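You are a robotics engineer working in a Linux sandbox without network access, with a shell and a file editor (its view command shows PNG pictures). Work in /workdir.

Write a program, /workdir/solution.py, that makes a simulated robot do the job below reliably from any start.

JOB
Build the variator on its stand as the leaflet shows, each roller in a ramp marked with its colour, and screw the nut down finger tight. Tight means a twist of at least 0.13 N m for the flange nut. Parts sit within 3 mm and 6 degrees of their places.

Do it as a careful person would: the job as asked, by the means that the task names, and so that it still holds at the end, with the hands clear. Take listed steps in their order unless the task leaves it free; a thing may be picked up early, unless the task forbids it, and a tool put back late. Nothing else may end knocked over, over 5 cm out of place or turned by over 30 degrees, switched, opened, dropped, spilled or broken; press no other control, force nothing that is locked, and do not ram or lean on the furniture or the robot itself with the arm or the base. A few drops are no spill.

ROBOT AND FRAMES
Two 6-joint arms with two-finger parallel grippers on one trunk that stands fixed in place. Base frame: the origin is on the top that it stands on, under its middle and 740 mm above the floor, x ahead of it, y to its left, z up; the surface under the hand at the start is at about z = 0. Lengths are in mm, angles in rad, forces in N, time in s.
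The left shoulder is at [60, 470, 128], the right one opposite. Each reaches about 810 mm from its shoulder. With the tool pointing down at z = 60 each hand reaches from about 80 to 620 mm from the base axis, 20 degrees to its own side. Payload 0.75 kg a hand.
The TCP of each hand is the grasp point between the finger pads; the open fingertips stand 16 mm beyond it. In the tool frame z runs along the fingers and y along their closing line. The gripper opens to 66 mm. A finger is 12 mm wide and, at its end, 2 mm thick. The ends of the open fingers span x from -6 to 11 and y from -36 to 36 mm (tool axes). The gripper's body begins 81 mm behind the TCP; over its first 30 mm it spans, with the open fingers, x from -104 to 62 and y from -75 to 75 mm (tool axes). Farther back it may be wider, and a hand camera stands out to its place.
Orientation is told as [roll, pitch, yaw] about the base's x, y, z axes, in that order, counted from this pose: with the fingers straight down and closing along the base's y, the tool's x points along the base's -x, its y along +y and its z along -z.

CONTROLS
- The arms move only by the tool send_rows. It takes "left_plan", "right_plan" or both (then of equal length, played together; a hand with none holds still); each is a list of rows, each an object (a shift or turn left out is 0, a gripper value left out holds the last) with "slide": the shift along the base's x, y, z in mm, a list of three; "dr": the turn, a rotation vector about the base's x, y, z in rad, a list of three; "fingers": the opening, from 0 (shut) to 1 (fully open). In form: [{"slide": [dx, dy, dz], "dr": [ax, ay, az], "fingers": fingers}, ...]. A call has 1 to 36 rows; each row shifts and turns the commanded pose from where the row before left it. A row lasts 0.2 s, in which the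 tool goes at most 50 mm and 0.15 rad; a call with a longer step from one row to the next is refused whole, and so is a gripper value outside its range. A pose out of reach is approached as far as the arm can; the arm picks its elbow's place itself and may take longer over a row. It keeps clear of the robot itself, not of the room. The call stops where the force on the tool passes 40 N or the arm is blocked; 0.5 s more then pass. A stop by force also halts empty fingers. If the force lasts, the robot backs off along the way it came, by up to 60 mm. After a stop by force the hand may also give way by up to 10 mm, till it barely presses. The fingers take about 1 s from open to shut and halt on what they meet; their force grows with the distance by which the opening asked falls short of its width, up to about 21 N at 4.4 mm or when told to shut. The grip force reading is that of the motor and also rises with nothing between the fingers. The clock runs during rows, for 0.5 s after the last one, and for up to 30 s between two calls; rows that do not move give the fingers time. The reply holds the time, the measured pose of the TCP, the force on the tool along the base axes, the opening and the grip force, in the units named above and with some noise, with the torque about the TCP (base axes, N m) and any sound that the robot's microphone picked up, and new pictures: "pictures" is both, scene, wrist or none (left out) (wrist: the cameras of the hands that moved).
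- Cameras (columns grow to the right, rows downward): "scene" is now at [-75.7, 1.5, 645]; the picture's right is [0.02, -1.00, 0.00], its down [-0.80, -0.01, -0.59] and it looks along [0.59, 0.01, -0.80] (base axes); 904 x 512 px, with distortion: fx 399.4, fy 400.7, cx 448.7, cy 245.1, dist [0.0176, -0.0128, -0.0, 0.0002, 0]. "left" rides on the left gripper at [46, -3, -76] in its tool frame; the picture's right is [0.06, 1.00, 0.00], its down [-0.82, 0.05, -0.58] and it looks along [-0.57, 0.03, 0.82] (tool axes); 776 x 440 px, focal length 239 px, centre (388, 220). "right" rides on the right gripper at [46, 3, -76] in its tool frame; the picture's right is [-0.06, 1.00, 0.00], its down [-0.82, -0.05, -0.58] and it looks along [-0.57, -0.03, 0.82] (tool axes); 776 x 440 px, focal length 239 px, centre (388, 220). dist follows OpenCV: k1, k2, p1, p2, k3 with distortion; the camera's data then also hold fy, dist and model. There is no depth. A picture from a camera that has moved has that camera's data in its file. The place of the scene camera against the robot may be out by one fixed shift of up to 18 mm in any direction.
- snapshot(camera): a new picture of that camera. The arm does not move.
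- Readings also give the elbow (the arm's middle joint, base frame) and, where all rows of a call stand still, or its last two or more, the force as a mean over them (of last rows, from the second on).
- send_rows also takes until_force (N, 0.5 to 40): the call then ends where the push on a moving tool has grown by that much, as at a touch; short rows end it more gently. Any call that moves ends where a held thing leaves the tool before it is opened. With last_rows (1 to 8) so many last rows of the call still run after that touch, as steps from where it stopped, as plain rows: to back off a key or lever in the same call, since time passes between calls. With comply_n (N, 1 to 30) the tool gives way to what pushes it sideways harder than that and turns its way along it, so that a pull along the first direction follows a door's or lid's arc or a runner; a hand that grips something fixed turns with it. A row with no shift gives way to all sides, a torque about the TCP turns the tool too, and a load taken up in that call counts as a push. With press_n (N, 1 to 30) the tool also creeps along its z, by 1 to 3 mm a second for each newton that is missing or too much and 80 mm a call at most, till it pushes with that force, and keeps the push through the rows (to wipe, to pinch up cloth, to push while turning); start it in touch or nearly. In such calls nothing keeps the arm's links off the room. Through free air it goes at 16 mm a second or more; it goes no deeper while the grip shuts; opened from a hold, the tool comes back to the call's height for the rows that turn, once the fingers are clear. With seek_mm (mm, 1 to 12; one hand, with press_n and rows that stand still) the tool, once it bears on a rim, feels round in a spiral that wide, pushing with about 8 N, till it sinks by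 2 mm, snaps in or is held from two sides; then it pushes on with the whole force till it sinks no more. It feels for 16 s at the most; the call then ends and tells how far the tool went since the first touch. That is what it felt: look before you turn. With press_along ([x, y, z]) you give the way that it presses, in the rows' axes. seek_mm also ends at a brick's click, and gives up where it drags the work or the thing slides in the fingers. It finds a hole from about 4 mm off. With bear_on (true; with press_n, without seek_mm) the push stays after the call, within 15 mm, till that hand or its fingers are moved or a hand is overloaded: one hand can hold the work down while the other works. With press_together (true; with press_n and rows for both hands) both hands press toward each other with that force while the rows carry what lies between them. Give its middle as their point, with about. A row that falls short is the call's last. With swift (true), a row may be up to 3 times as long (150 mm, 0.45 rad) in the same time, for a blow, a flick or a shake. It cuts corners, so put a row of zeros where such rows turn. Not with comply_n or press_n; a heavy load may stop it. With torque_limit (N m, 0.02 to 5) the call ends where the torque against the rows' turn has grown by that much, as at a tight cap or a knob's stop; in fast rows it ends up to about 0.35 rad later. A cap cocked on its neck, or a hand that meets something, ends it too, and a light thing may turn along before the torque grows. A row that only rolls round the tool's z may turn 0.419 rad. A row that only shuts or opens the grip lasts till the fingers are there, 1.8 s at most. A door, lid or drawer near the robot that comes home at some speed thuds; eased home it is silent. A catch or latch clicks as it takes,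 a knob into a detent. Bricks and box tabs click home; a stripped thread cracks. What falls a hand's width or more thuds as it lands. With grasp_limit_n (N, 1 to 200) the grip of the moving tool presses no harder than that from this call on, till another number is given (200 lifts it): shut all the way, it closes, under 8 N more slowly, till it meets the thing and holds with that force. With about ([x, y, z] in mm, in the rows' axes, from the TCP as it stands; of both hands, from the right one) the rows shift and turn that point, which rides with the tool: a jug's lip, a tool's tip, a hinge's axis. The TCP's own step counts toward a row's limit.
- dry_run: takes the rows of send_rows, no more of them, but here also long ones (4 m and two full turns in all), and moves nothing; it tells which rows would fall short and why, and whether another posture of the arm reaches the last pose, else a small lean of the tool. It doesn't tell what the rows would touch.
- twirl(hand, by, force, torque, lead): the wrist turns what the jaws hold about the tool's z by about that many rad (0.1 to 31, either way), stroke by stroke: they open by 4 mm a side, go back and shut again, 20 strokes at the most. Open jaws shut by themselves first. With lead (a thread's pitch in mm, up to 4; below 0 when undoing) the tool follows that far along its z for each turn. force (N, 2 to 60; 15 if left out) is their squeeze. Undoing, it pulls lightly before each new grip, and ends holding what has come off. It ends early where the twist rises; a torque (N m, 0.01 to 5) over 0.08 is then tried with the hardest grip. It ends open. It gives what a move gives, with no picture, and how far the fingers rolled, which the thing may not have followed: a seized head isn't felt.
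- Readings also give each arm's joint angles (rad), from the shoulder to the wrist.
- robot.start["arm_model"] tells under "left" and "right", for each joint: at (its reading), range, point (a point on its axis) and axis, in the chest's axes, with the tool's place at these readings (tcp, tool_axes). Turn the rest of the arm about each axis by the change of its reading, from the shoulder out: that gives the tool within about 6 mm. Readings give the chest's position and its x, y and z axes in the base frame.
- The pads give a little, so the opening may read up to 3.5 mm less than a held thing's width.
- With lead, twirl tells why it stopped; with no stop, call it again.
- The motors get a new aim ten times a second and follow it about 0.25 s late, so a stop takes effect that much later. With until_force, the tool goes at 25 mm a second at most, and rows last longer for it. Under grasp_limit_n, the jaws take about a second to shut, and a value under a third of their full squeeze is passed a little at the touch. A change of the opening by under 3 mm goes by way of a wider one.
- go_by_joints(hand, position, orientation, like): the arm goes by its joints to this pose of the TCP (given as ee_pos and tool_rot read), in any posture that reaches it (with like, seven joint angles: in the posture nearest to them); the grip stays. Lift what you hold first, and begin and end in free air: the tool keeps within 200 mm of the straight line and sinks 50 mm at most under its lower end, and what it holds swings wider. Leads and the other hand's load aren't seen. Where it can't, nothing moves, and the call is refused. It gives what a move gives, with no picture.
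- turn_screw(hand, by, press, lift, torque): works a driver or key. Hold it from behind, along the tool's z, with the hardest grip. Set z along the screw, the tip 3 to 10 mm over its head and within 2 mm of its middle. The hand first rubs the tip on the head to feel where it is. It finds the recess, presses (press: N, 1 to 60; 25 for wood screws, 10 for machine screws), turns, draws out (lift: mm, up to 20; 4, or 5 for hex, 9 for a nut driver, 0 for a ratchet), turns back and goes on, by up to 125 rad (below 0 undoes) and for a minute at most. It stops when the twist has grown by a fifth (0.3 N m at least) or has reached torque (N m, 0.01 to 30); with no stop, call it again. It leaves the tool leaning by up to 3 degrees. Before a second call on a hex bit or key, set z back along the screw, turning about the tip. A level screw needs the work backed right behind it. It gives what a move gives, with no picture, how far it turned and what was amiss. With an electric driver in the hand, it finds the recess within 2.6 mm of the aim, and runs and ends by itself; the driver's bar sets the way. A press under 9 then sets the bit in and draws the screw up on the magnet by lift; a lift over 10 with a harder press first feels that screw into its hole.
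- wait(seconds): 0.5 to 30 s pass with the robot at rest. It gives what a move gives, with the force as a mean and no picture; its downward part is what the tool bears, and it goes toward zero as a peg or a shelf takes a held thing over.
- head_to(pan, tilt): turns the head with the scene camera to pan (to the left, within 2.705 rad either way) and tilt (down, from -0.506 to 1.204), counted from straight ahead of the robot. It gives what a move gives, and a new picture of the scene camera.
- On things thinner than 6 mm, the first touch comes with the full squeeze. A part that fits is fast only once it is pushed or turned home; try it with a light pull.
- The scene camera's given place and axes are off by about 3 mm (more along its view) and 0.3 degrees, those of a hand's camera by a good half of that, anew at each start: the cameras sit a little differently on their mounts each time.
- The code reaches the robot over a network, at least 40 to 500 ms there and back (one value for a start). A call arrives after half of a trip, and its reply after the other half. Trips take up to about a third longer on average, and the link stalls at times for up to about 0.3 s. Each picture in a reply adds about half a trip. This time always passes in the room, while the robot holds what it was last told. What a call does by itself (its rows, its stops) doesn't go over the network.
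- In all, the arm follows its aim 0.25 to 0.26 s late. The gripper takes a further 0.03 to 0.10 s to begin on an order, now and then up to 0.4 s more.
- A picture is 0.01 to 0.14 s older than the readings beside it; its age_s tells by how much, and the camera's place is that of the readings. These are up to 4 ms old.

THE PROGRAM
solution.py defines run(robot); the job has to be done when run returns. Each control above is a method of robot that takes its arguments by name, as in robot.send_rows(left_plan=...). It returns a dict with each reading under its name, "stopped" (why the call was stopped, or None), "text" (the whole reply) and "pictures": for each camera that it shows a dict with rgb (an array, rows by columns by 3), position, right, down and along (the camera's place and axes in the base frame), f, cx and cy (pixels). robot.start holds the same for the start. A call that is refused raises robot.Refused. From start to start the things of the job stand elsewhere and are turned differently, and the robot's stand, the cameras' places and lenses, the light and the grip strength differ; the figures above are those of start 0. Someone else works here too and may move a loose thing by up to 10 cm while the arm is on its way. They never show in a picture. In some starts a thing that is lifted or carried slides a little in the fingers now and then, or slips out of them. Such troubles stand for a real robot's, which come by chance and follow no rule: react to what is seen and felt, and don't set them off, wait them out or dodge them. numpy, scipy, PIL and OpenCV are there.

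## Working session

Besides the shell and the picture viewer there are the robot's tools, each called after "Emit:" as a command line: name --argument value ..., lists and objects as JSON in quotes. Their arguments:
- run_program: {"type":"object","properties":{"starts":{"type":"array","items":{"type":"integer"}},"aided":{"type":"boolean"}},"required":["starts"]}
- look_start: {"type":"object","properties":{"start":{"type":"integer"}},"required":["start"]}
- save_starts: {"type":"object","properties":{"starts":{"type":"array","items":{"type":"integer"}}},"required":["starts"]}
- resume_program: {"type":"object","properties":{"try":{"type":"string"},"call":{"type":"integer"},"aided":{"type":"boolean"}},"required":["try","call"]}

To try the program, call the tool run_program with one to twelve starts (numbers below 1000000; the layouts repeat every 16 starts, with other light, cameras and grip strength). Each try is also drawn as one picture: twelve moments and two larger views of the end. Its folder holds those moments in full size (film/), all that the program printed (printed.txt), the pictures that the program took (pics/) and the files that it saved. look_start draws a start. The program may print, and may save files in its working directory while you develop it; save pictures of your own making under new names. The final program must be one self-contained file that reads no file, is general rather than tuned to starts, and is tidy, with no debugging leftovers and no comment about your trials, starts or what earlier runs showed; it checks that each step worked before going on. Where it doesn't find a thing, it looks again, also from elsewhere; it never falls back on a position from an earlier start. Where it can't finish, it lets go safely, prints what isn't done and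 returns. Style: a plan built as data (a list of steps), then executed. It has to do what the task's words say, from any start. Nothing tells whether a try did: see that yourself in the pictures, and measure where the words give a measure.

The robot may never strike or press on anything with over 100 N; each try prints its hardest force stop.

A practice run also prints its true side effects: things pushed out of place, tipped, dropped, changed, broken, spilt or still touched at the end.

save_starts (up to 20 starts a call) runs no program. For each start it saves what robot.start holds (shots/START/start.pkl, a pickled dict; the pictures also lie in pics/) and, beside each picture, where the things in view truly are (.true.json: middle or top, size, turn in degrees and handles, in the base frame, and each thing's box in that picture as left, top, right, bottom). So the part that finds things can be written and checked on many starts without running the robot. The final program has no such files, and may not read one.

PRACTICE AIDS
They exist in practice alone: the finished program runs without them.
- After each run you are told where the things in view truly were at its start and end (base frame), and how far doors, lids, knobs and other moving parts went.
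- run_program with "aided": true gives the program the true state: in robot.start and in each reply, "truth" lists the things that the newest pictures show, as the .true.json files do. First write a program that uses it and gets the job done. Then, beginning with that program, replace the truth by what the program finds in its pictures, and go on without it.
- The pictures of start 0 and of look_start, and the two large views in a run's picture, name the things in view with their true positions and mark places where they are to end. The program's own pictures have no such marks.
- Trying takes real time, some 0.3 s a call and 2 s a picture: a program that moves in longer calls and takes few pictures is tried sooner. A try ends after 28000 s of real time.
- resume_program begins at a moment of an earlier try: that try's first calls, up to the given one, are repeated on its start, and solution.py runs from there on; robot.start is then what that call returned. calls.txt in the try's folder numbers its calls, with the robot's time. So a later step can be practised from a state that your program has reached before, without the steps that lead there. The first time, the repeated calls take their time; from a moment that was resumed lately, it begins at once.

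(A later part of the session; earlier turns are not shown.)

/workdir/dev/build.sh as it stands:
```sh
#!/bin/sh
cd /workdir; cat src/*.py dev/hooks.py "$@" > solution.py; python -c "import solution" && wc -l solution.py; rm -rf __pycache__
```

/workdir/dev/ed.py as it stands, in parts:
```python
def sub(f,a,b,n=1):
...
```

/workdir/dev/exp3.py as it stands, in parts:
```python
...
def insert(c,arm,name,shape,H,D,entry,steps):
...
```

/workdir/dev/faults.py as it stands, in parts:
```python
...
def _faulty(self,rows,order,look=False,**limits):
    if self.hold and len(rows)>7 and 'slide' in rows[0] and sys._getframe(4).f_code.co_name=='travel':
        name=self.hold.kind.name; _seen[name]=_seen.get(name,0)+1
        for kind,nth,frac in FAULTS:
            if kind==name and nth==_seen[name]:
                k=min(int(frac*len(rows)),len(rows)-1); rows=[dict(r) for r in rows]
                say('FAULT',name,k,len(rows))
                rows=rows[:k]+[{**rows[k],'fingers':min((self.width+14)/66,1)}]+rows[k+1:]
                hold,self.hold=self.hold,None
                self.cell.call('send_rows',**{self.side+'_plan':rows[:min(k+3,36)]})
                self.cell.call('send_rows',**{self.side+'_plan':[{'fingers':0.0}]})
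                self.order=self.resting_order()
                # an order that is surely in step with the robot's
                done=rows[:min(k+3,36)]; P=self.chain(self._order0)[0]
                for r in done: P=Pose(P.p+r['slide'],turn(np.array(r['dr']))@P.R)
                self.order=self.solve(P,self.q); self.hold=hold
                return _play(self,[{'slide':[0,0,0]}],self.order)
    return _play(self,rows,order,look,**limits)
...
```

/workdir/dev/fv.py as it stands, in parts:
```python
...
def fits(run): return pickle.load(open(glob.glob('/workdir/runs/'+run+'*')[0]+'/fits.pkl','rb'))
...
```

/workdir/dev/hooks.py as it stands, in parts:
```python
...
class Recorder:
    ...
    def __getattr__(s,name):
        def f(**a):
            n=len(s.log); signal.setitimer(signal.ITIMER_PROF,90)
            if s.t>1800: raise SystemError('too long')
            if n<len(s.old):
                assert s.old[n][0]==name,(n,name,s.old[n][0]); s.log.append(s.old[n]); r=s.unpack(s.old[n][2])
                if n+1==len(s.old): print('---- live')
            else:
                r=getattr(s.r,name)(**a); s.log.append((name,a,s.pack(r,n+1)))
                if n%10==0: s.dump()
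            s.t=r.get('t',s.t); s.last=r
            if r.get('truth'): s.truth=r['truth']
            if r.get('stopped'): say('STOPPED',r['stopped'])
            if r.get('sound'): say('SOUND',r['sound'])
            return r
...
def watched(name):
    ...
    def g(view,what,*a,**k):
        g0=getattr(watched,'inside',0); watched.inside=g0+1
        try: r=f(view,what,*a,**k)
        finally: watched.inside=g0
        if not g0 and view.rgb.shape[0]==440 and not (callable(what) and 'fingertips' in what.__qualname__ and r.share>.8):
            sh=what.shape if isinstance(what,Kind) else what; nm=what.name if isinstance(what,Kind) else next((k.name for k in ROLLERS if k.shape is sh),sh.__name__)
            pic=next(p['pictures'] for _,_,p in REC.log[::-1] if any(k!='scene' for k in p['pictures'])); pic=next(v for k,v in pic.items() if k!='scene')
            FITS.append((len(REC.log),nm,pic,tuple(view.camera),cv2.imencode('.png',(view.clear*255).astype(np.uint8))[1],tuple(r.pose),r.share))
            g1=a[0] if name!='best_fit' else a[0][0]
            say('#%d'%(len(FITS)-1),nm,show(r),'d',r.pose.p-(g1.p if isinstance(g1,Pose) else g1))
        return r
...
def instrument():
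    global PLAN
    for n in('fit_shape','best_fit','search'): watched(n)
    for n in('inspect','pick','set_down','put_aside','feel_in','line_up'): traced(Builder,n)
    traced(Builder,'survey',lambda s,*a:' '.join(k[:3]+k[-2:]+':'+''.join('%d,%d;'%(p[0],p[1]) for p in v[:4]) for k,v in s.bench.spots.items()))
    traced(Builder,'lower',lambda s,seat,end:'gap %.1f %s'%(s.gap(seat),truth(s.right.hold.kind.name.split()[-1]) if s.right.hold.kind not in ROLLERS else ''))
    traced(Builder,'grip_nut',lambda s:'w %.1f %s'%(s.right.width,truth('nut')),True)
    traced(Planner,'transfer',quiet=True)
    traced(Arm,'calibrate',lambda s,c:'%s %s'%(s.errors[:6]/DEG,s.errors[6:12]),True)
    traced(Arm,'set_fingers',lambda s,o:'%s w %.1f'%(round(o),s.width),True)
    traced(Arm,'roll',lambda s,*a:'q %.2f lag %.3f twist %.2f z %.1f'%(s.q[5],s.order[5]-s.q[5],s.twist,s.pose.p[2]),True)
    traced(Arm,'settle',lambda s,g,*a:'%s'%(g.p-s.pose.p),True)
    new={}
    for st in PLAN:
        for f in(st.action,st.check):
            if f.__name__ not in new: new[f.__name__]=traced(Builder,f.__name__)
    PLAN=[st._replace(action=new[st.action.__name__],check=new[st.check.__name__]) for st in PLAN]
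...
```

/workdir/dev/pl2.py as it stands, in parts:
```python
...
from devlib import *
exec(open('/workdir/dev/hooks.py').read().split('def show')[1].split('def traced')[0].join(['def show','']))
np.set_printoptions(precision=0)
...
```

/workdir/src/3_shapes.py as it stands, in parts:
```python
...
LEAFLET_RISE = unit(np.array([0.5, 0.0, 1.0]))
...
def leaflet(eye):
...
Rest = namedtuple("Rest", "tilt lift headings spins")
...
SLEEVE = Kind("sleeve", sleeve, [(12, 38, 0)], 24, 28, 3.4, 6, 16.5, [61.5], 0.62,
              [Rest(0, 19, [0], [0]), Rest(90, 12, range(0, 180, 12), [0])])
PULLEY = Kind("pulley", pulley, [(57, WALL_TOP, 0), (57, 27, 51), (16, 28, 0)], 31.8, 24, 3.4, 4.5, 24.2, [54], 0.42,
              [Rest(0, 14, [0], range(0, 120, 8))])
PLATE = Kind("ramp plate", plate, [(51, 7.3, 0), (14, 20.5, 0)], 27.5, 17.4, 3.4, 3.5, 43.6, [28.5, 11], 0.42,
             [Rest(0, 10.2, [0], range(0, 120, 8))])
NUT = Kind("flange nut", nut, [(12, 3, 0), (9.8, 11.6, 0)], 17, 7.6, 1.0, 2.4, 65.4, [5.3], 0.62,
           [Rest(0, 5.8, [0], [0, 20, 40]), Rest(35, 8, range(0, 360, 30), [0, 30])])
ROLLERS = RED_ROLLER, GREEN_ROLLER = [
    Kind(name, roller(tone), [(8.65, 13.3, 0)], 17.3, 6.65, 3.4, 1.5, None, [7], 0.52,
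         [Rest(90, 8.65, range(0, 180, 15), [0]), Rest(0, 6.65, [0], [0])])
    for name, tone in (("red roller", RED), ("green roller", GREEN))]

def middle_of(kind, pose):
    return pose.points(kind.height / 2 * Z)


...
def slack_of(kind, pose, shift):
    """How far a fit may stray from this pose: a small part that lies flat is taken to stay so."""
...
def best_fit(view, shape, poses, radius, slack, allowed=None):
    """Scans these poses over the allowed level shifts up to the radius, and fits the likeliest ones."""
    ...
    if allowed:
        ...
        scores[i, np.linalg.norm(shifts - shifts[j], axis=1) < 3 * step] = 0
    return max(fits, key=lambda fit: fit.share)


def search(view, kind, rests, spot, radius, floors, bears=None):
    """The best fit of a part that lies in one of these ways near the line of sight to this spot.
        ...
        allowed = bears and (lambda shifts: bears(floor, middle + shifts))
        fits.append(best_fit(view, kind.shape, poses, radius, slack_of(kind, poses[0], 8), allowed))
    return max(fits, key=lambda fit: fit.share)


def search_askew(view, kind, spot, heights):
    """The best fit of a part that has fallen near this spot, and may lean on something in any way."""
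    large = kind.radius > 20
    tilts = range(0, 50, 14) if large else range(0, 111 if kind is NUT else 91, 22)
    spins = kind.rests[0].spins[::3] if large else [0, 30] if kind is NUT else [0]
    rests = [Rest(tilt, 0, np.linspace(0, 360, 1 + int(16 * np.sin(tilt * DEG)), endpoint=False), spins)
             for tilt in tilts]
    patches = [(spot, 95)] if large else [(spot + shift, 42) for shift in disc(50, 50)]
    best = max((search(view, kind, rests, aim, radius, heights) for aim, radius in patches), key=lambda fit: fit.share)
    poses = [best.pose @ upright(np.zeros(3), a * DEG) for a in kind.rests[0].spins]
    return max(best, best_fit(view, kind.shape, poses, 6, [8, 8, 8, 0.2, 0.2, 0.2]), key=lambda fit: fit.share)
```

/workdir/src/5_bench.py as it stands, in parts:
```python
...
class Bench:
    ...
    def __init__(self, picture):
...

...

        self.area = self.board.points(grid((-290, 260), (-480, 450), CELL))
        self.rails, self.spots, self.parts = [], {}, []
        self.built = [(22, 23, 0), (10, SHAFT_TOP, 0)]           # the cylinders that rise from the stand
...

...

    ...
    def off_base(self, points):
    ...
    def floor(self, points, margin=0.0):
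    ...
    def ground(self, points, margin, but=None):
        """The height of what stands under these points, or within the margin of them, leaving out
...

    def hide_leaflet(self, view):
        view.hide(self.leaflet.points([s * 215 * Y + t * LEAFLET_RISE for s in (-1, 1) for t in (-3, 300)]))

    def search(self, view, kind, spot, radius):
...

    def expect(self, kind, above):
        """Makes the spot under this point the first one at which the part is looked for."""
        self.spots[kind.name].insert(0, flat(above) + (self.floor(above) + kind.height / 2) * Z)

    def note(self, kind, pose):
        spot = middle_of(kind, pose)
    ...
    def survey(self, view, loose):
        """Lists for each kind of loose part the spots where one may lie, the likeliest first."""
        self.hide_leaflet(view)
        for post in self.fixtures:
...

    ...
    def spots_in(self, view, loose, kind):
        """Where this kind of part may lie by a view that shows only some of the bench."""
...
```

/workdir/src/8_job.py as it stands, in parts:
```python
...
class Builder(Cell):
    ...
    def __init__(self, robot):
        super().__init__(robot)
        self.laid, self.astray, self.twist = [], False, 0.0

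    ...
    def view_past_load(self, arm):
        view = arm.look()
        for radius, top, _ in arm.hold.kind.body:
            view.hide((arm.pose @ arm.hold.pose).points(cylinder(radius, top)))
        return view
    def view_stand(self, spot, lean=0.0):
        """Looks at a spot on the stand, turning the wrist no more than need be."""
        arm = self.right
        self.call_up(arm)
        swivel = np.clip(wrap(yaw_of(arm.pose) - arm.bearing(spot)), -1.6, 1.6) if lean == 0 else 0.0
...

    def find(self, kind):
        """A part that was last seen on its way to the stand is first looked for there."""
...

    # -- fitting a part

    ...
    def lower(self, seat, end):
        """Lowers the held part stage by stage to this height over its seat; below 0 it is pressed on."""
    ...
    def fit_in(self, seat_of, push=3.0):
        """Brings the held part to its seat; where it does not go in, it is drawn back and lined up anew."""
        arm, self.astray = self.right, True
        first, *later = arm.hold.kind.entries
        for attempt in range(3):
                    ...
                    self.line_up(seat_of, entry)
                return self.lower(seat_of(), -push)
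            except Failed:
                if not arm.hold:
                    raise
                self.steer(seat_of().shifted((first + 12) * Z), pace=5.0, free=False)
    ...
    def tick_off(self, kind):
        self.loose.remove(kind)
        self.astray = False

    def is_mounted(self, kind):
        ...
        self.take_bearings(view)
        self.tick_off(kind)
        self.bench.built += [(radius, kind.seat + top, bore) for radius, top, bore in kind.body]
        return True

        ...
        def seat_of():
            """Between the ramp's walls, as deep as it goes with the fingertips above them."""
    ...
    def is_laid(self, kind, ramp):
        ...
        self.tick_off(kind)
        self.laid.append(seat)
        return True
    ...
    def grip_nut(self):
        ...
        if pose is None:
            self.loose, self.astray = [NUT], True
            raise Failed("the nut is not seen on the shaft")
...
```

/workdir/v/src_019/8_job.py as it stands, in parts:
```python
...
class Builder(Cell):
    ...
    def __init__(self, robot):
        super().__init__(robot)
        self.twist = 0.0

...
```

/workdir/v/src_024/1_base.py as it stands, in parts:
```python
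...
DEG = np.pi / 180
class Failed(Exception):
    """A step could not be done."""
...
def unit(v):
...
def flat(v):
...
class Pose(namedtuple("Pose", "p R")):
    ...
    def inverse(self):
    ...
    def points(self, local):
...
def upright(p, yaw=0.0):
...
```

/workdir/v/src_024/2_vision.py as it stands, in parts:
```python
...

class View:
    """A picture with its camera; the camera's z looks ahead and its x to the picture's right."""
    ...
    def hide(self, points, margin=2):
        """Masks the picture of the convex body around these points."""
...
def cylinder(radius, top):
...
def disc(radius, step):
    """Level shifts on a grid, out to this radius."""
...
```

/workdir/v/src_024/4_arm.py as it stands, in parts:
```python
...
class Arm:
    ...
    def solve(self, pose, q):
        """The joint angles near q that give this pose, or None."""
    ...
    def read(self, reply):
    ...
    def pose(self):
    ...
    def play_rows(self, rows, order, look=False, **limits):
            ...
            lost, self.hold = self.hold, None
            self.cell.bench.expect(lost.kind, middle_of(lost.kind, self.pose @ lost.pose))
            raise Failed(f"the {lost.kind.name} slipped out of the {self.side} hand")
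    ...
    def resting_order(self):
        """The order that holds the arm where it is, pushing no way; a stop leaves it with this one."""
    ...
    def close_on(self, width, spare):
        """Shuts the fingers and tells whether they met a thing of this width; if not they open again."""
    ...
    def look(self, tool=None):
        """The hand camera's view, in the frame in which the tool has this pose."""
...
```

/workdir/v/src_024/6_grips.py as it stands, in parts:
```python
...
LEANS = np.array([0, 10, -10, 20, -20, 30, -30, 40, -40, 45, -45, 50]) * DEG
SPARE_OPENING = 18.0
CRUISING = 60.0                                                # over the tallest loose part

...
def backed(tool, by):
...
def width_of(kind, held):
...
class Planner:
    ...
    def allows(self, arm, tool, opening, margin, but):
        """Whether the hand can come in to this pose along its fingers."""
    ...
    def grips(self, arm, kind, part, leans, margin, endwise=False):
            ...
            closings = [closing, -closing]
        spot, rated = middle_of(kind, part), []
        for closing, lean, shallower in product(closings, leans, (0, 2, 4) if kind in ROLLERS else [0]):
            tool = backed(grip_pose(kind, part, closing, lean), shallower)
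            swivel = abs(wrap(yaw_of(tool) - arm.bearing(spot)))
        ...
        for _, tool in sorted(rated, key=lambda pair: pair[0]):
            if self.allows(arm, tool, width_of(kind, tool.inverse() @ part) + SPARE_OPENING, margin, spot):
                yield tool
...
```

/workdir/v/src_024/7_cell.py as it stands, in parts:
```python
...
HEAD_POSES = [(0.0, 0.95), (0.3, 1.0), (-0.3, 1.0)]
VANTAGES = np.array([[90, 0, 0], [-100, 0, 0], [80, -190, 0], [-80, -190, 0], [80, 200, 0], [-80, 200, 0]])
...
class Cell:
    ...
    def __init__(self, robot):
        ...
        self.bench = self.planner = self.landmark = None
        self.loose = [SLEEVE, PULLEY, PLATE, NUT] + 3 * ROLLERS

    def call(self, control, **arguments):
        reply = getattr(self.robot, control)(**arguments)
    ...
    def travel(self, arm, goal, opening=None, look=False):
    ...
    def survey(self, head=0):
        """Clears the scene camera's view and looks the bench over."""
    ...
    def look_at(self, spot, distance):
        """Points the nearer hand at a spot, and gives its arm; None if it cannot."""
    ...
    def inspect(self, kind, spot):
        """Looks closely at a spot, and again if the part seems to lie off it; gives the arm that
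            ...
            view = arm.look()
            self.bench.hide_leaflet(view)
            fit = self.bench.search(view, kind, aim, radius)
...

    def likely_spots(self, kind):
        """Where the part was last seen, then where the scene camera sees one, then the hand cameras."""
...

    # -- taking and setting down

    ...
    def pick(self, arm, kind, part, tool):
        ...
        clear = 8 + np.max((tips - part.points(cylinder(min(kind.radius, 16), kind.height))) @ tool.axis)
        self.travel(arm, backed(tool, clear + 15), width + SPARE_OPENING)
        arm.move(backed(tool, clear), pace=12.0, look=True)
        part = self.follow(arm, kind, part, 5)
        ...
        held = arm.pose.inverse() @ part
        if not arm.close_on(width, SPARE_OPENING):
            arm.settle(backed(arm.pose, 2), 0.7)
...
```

View /workdir/v/a.png

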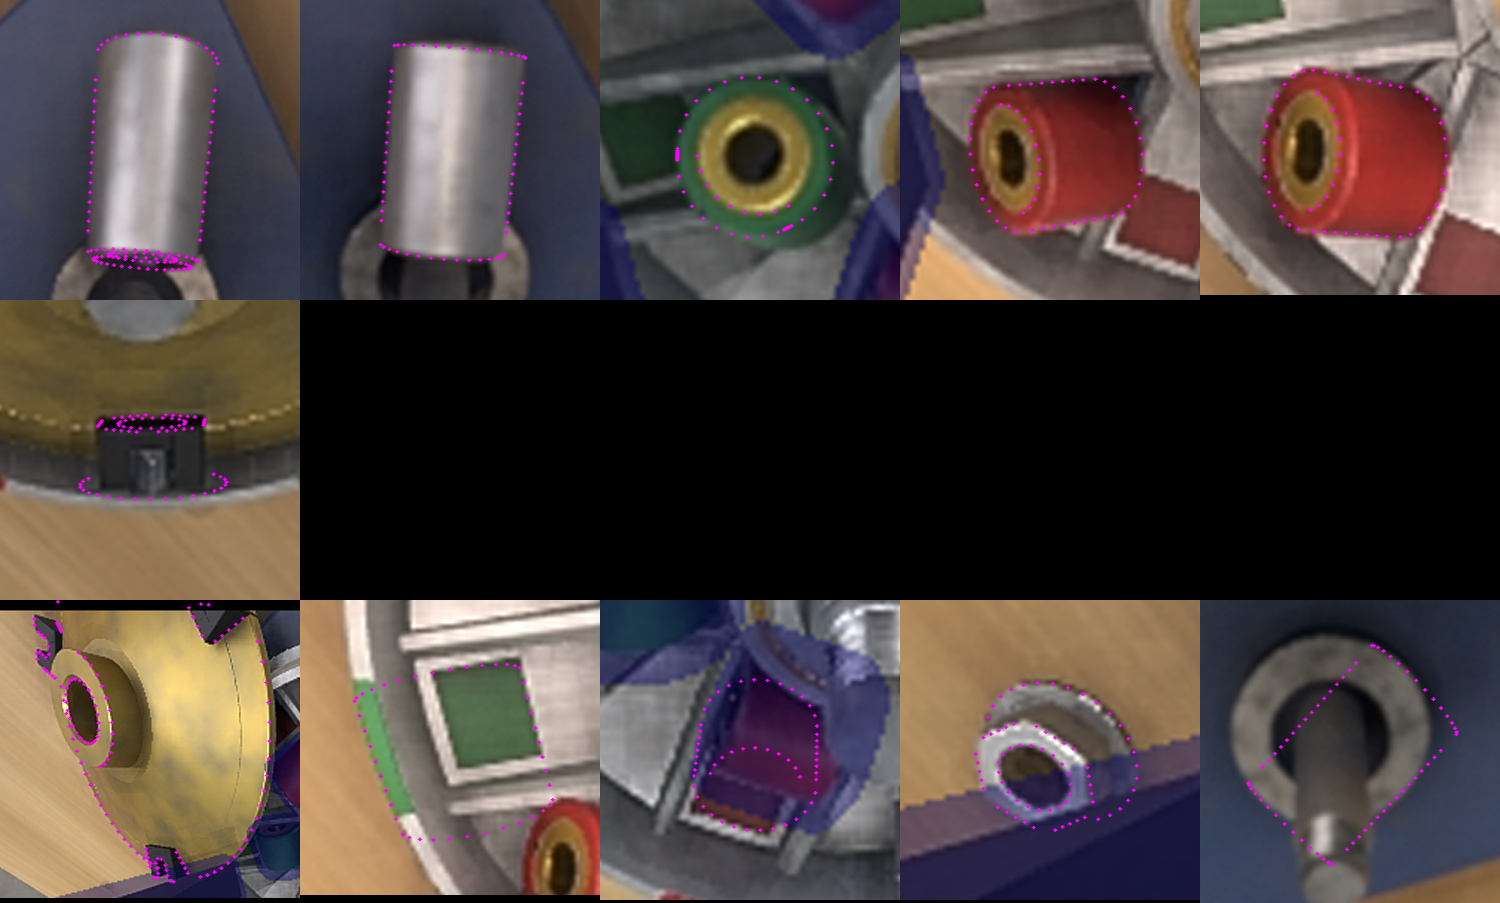

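```bash
cd /workdir; python - <<'EOF'
import sys; sys.path.insert(0,'dev')
from ed import sub
s=open('src/3_shapes.py').read(); s=s[:s.index('def search_askew')]
s+='''def search_askew(view, kind, spot, heights):
    """The best fit of a part that has fallen near this spot, and may lean on something in any way."""
    large = kind.radius > 20
    tilts = range(0, 50, 14) if large else range(0, 50 if kind is NUT else 90, 22)
    spins = kind.rests[0].spins[::3] if large else [0, 30] if kind is NUT else [0]
    rests = [Rest(tilt, 0, np.linspace(0, 360, 1 + int(16 * np.sin(tilt * DEG)), endpoint=False), spins)
             for tilt in tilts]
    patches = [(spot, 95)] if large else [(spot + shift, 42) for shift in disc(50, 50)]
    best = max((search(view, kind, rests, aim, radius, heights) for aim, radius in patches), key=share_of)
    poses = [best.pose @ upright(np.zeros(3), a * DEG) for a in kind.rests[0].spins]
    return max(best, weighed(view, kind, best_fit(view, kind.shape, poses, 6, ANY_WAY)), key=share_of)
'''
s=s.replace('''        fits.append(best_fit(view, kind.shape, poses, radius, slack_of(kind, poses[0], 8), allowed))
''','''        fit = best_fit(view, kind.shape, poses, radius, slack_of(kind, poses[0], 8), allowed)
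        fits.append(weighed(view, kind, fit))
''')
s=s.replace('''def search(view,''','''def weighed(view, kind, fit):
    """A fit counts for less where much of the part is hidden, and a nut's for nothing if it is seen edge on."""
    edge_on = kind is NUT and unit(view.camera.p - fit.pose.p) @ fit.pose.axis < 0.35
    return fit._replace(share=0.0 if edge_on else fit.share * min(fit.count / 32, 1))


def search(view,''')
s=s.replace('''def middle_of(''','''ANY_WAY = [8, 8, 8, 0.2, 0.2, 0.2]                             # the slack for a part that lies askew


def middle_of(''').replace('''

ANY_WAY''','''
ANY_WAY''')
open('src/3_shapes.py','w').write(s)
sub(2,'''class View:''','''def share_of(fit):
    return fit.share


class View:''')
import glob
for f in glob.glob('src/*.py'):
    s=open(f).read(); open(f,'w').write(s.replace('key=lambda fit: fit.share','key=share_of'))
sub(4,"self.cell.bench.expect(lost.kind, middle_of(lost.kind, self.pose @ lost.pose))","self.cell.astray = middle_of(lost.kind, self.pose @ lost.pose)")
sub(5,'''    def expect(self, kind, above):
        """Makes the spot under this point the first one at which the part is looked for."""
        self.spots[kind.name].insert(0, flat(above) + (self.floor(above) + kind.height / 2) * Z)

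''','')
sub(5,'''    def hide_leaflet(self, view):
        view.hide(self.leaflet.points([s * 215 * Y + t * LEAFLET_RISE for s in (-1, 1) for t in (-3, 300)]))
''','''    def hide_likenesses(self, view):
        """Masks what could be taken for a loose part: the leaflet's pictures and the rollers that are laid."""
        view.hide(self.leaflet.points([s * 215 * Y + t * LEAFLET_RISE for s in (-1, 1) for t in (-3, 300)]))
        for roller in self.laid:
            view.hide(roller.points(cylinder(9.5, 14)))
        return view
''')
sub(5,"self.hide_leaflet(view)","self.hide_likenesses(view)")
sub(5,"self.rails, self.spots, self.parts = [], {}, []","self.rails, self.spots, self.parts, self.laid = [], {}, [], []")
sub(6,'''            if self.allows(arm, tool, width_of(kind, tool.inverse() @ part) + SPARE_OPENING, margin, spot):''',
'''            if self.allows(arm, tool, width_of(kind, tool.inverse() @ part) + spare, margin, spot):''')
sub(6,'''        spot, rated = middle_of(kind, part), []
''','''        spot, rated = middle_of(kind, part), []
        spare = SPARE_OPENING if margin > 1 else SCANT_OPENING
''')
sub(6,"SPARE_OPENING = 18.0\n","SPARE_OPENING, SCANT_OPENING = 18.0, 9.0                       # beyond the part's width\n")
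sub(7,'''        self.loose = [SLEEVE, PULLEY, PLATE, NUT] + 3 * ROLLERS
''','''        self.loose = [SLEEVE, PULLEY, PLATE, NUT] + 3 * ROLLERS
        self.astray = None                                      # where a part was lost sight of
''')
sub(7,'''            view = arm.look()
            self.bench.hide_leaflet(view)
''','''            view = self.bench.hide_likenesses(arm.look())
''')
s=open('src/7_cell.py').read()
a=s.index("    def likely_spots"); b=s.index("    # -- taking and setting down")
s=s[:a]+'''    def inspect_askew(self, kind, spot):
        """The same for a part that may have fallen onto something; a second view has to bear it out."""
        arm = self.look_at(spot, 110)
        if arm is None:
            return None
        top = np.clip(self.bench.ground(spot, 60), 30, 80) + 20
        heights = np.arange(self.bench.floor(spot, -70) + kind.rests[0].lift, top, 16)
        fit = search_askew(self.bench.hide_likenesses(arm.look()), kind, spot, heights)
        arm = fit.share > kind.proof and self.look_at(middle_of(kind, fit.pose), 65)
        if not arm:
            return None
        view = self.bench.hide_likenesses(arm.look())
        fit = weighed(view, kind, best_fit(view, kind.shape, [fit.pose], 10, ANY_WAY))
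        if fit.share < kind.proof + 0.1:
            return None
        self.bench.note(kind, fit.pose)
        return arm, fit.pose

    def looks_for(self, kind):
        """Looks where the part was last seen, then with the scene camera, then with the hands' cameras."""
        bench, astray, self.astray = self.bench, self.astray, None
        if astray is not None:
            astray = flat(astray) + (bench.floor(astray) + kind.height / 2) * Z
            yield bench.off_base(astray) > 30 and self.inspect(kind, astray)
            yield self.inspect_askew(kind, astray.clip(None, None))
        yield from (self.inspect(kind, spot) for spot in bench.spots[kind.name][:1])
        for head in range(len(HEAD_POSES)):
            self.survey(head)
            yield from (self.inspect(kind, spot) for spot in bench.spots[kind.name][:2 + head])
        yield from (self.inspect_askew(kind, spot) for spot in [bench.stand.p] + bench.spots[kind.name][:2])
        for offset in VANTAGES:
            arm = self.look_at(bench.stand.p + offset, 220)
            if arm:
                yield from (self.inspect(kind, spot) for spot in bench.spots_in(arm.look(), self.loose, kind)[:2])

    def find(self, kind):
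        found = next(filter(None, self.looks_for(kind)), None)
        if found is None:
            raise Failed(f"no {kind.name} was found")
        return found

'''.replace('astray.clip(None, None)','astray')+s[b:]
s=s.replace('''        arm = self.look_at(spot, 110)
        if arm is None:
            return None
        top = np.clip(self.bench.ground(spot, 60), 30, 80) + 20
        heights = np.arange(self.bench.floor(spot, -70) + kind.rests[0].lift, top, 16)
''','''        top = np.clip(self.bench.ground(spot, 60), 30, 80) + 20
        heights = np.arange(self.bench.floor(spot, -70) + kind.rests[0].lift, top, 16)
        spot = flat(spot) + heights.mean() * Z
        arm = self.look_at(spot, 100)
        if arm is None:
            return None
''')
open('src/7_cell.py','w').write(s)
sub(7,'''        self.travel(arm, backed(tool, clear + 15), width + SPARE_OPENING)
''','''        roomy = self.planner.allows(arm, tool, width + SPARE_OPENING, 1, middle_of(kind, part))
        spare = SPARE_OPENING if roomy else SCANT_OPENING
        self.travel(arm, backed(tool, clear + 15), width + spare)
''')
sub(7,"arm.close_on(width, SPARE_OPENING)","arm.close_on(width, spare)",2)
s=open('src/8_job.py').read()
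a=s.index("    def find(self, kind):"); b=s.index("    # -- fitting a part")
s=s[:a]+s[b:]
open('src/8_job.py','w').write(s)
sub(8,"self.laid, self.astray, self.twist = [], False, 0.0","self.twist = 0.0")
sub(8,'''        arm, self.astray = self.right, True
        first, *later''','''        arm = self.right
        first, *later''')
sub(8,'''                return self.lower(seat_of(), -push)
''','''                self.lower(seat_of(), -push)
                self.astray = self.bench.stand.p
                return
''')
sub(8,'''        self.loose.remove(kind)
        self.astray = False
''','''        self.loose.remove(kind)
        self.astray = None
''')
sub(8,"self.laid.append(seat)","self.bench.laid.append(seat)")
sub(8,"self.loose, self.astray = [NUT], True","self.loose, self.astray = [NUT], self.bench.stand.p")
sub(8,'''        self.tick_off(kind)
        self.bench.built +=''','''        self.tick_off(kind)
        self.bench.laid.clear()
        self.bench.built +=''')
s=open('dev/hooks.py').read()
s=s.replace("for n in('fit_shape','best_fit','search')","for n in('fit_shape','best_fit','search','search_askew')").replace("for n in('inspect',","for n in('inspect','inspect_askew',").replace("ITIMER_PROF,90","ITIMER_PROF,240").replace("g1=a[0] if name!='best_fit' else a[0][0]","g1=a[0][0] if name=='best_fit' else a[1] if name=='search' else a[0]")
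open('dev/hooks.py','w').write(s)
s=open('dev/faults.py').read()
s=s.replace("self.cell.call('send_rows',**{self.side+'_plan':rows[:min(k+3,36)]})","rep=self.cell.call('send_rows',**{self.side+'_plan':rows[:min(k+2,36)]}); rest=self.resting_order()").replace("done=rows[:min(k+3,36)]","done=rows[:min(k+2,36)]").replace("self.order=self.solve(P,self.q);","self.order=rest if rep['stopped'] else self.solve(P,self.q);")
open('dev/faults.py','w').write(s)
EOF
sed -i 's/hide_leaflet/hide_likenesses/' dev/insp2.py; grep -n "astray\|hide_leaflet" src/*.py; cat dev/dog.sh
```

```text
src/4_arm.py:171:            self.cell.astray = middle_of(lost.kind, self.pose @ lost.pose)
src/7_cell.py:22:        self.astray = None                                      # where a part was lost sight of
src/7_cell.py:141:        bench, astray, self.astray = self.bench, self.astray, None
src/7_cell.py:142:        if astray is not None:
src/7_cell.py:143:            astray = flat(astray) + (bench.floor(astray) + kind.height / 2) * Z
src/7_cell.py:144:            yield bench.off_base(astray) > 30 and self.inspect(kind, astray)
src/7_cell.py:145:            yield self.inspect_askew(kind, astray)
src/8_job.py:120:                self.astray = self.bench.stand.p
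src/8_job.py:140:        self.astray = None
src/8_job.py:240:            self.loose, self.astray = [NUT], self.bench.stand.p
#!/bin/sh
# stops one of my own solution processes if it has burnt over 500 s of CPU (an endless loop)
while true; do
  for p in $(pgrep -u agent -f python); do
    esac
  done
  echo "$(date +%T) $(free -m | awk 'NR==2{print $3}') $(pgrep -u agent -f python | wc -l)" >> /workdir/v/mem2.txt
  sleep 30
done
```

```bash
cd /workdir; cat dev/dog.sh; cat dev/build.sh; cat dev/faults.py; cat dev/faults.txt; wc src/*.py; ps aux | grep dog | head
```

```text
#!/bin/sh
# stops one of my own solution processes if it has burnt over 500 s of CPU (an endless loop)
while true; do
  for p in $(pgrep -u agent -f python); do
    esac
  done
  echo "$(date +%T) $(free -m | awk 'NR==2{print $3}') $(pgrep -u agent -f python | wc -l)" >> /workdir/v/mem2.txt
  sleep 30
done
#!/bin/sh
cd /workdir; cat src/*.py dev/hooks.py "$@" > solution.py; python -c "import solution" && wc -l solution.py; rm -rf __pycache__

# ======== dev only: lets go of a carried part, to practise the recoveries
import re
FAULTS=eval(open('/workdir/dev/faults.txt').read()).get(int((re.findall(r'start(\d+)',os.getcwd()) or [0])[0]),[])
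_play=Arm.play_rows; _seen={}
def _faulty(self,rows,order,look=False,**limits):
    if self.hold and len(rows)>7 and 'slide' in rows[0] and sys._getframe(4).f_code.co_name=='travel':
        name=self.hold.kind.name; _seen[name]=_seen.get(name,0)+1
        for kind,nth,frac in FAULTS:
            if kind==name and nth==_seen[name]:
                k=min(int(frac*len(rows)),len(rows)-1); rows=[dict(r) for r in rows]
                say('FAULT',name,k,len(rows))
                rows=rows[:k]+[{**rows[k],'fingers':min((self.width+14)/66,1)}]+rows[k+1:]
                hold,self.hold=self.hold,None
                rep=self.cell.call('send_rows',**{self.side+'_plan':rows[:min(k+2,36)]}); rest=self.resting_order()
                self.cell.call('send_rows',**{self.side+'_plan':[{'fingers':0.0}]})
                self.order=self.resting_order()
                # an order that is surely in step with the robot's
                done=rows[:min(k+2,36)]; P=self.chain(self._order0)[0]
                for r in done: P=Pose(P.p+r['slide'],turn(np.array(r['dr']))@P.R)
                self.order=rest if rep['stopped'] else self.solve(P,self.q); self.hold=hold
                return _play(self,[{'slide':[0,0,0]}],self.order)
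    return _play(self,rows,order,look,**limits)
def _pr(self,rows,order,look=False,**limits):
    self._order0=self.order; return _faulty(self,rows,order,look,**limits)
Arm.play_rows=_pr
{113:[('sleeve',1,.5),('red roller',1,.5),('flange nut',1,.5)],
 114:[('pulley',1,.5),('green roller',1,.95),('ramp plate',1,.95)],
 115:[('sleeve',1,.95),('red roller',2,.8),('ramp plate',1,.5)],
 116:[('pulley',1,.95),('green roller',2,.3),('flange nut',1,.95)],
 117:[('sleeve',2,.6),('green roller',3,.95),('flange nut',1,.75)],
 118:[('pulley',2,.75),('red roller',3,.65),('ramp plate',1,.75)],
 119:[('red roller',1,.95),('flange nut',1,.3)],
 120:[('green roller',1,.6),('flange nut',1,.85)]}
  106   362  2803 src/1_base.py
  236  1497 11202 src/2_vision.py
  252  1756 11799 src/3_shapes.py
  252  1429 12488 src/4_arm.py
  220  1363 11457 src/5_bench.py
  165  1114  8675 src/6_grips.py
  257  1439 12856 src/7_cell.py
  359  1834 16220 src/8_job.py
 1847 10794 87500 total
root        48  0.0  0.0      0     0 ?        S    Dec22   0:00 [watchdogd]
agent     8869  0.0  0.0   4320  2684 ?        S    04:42   0:00 grep dog
```

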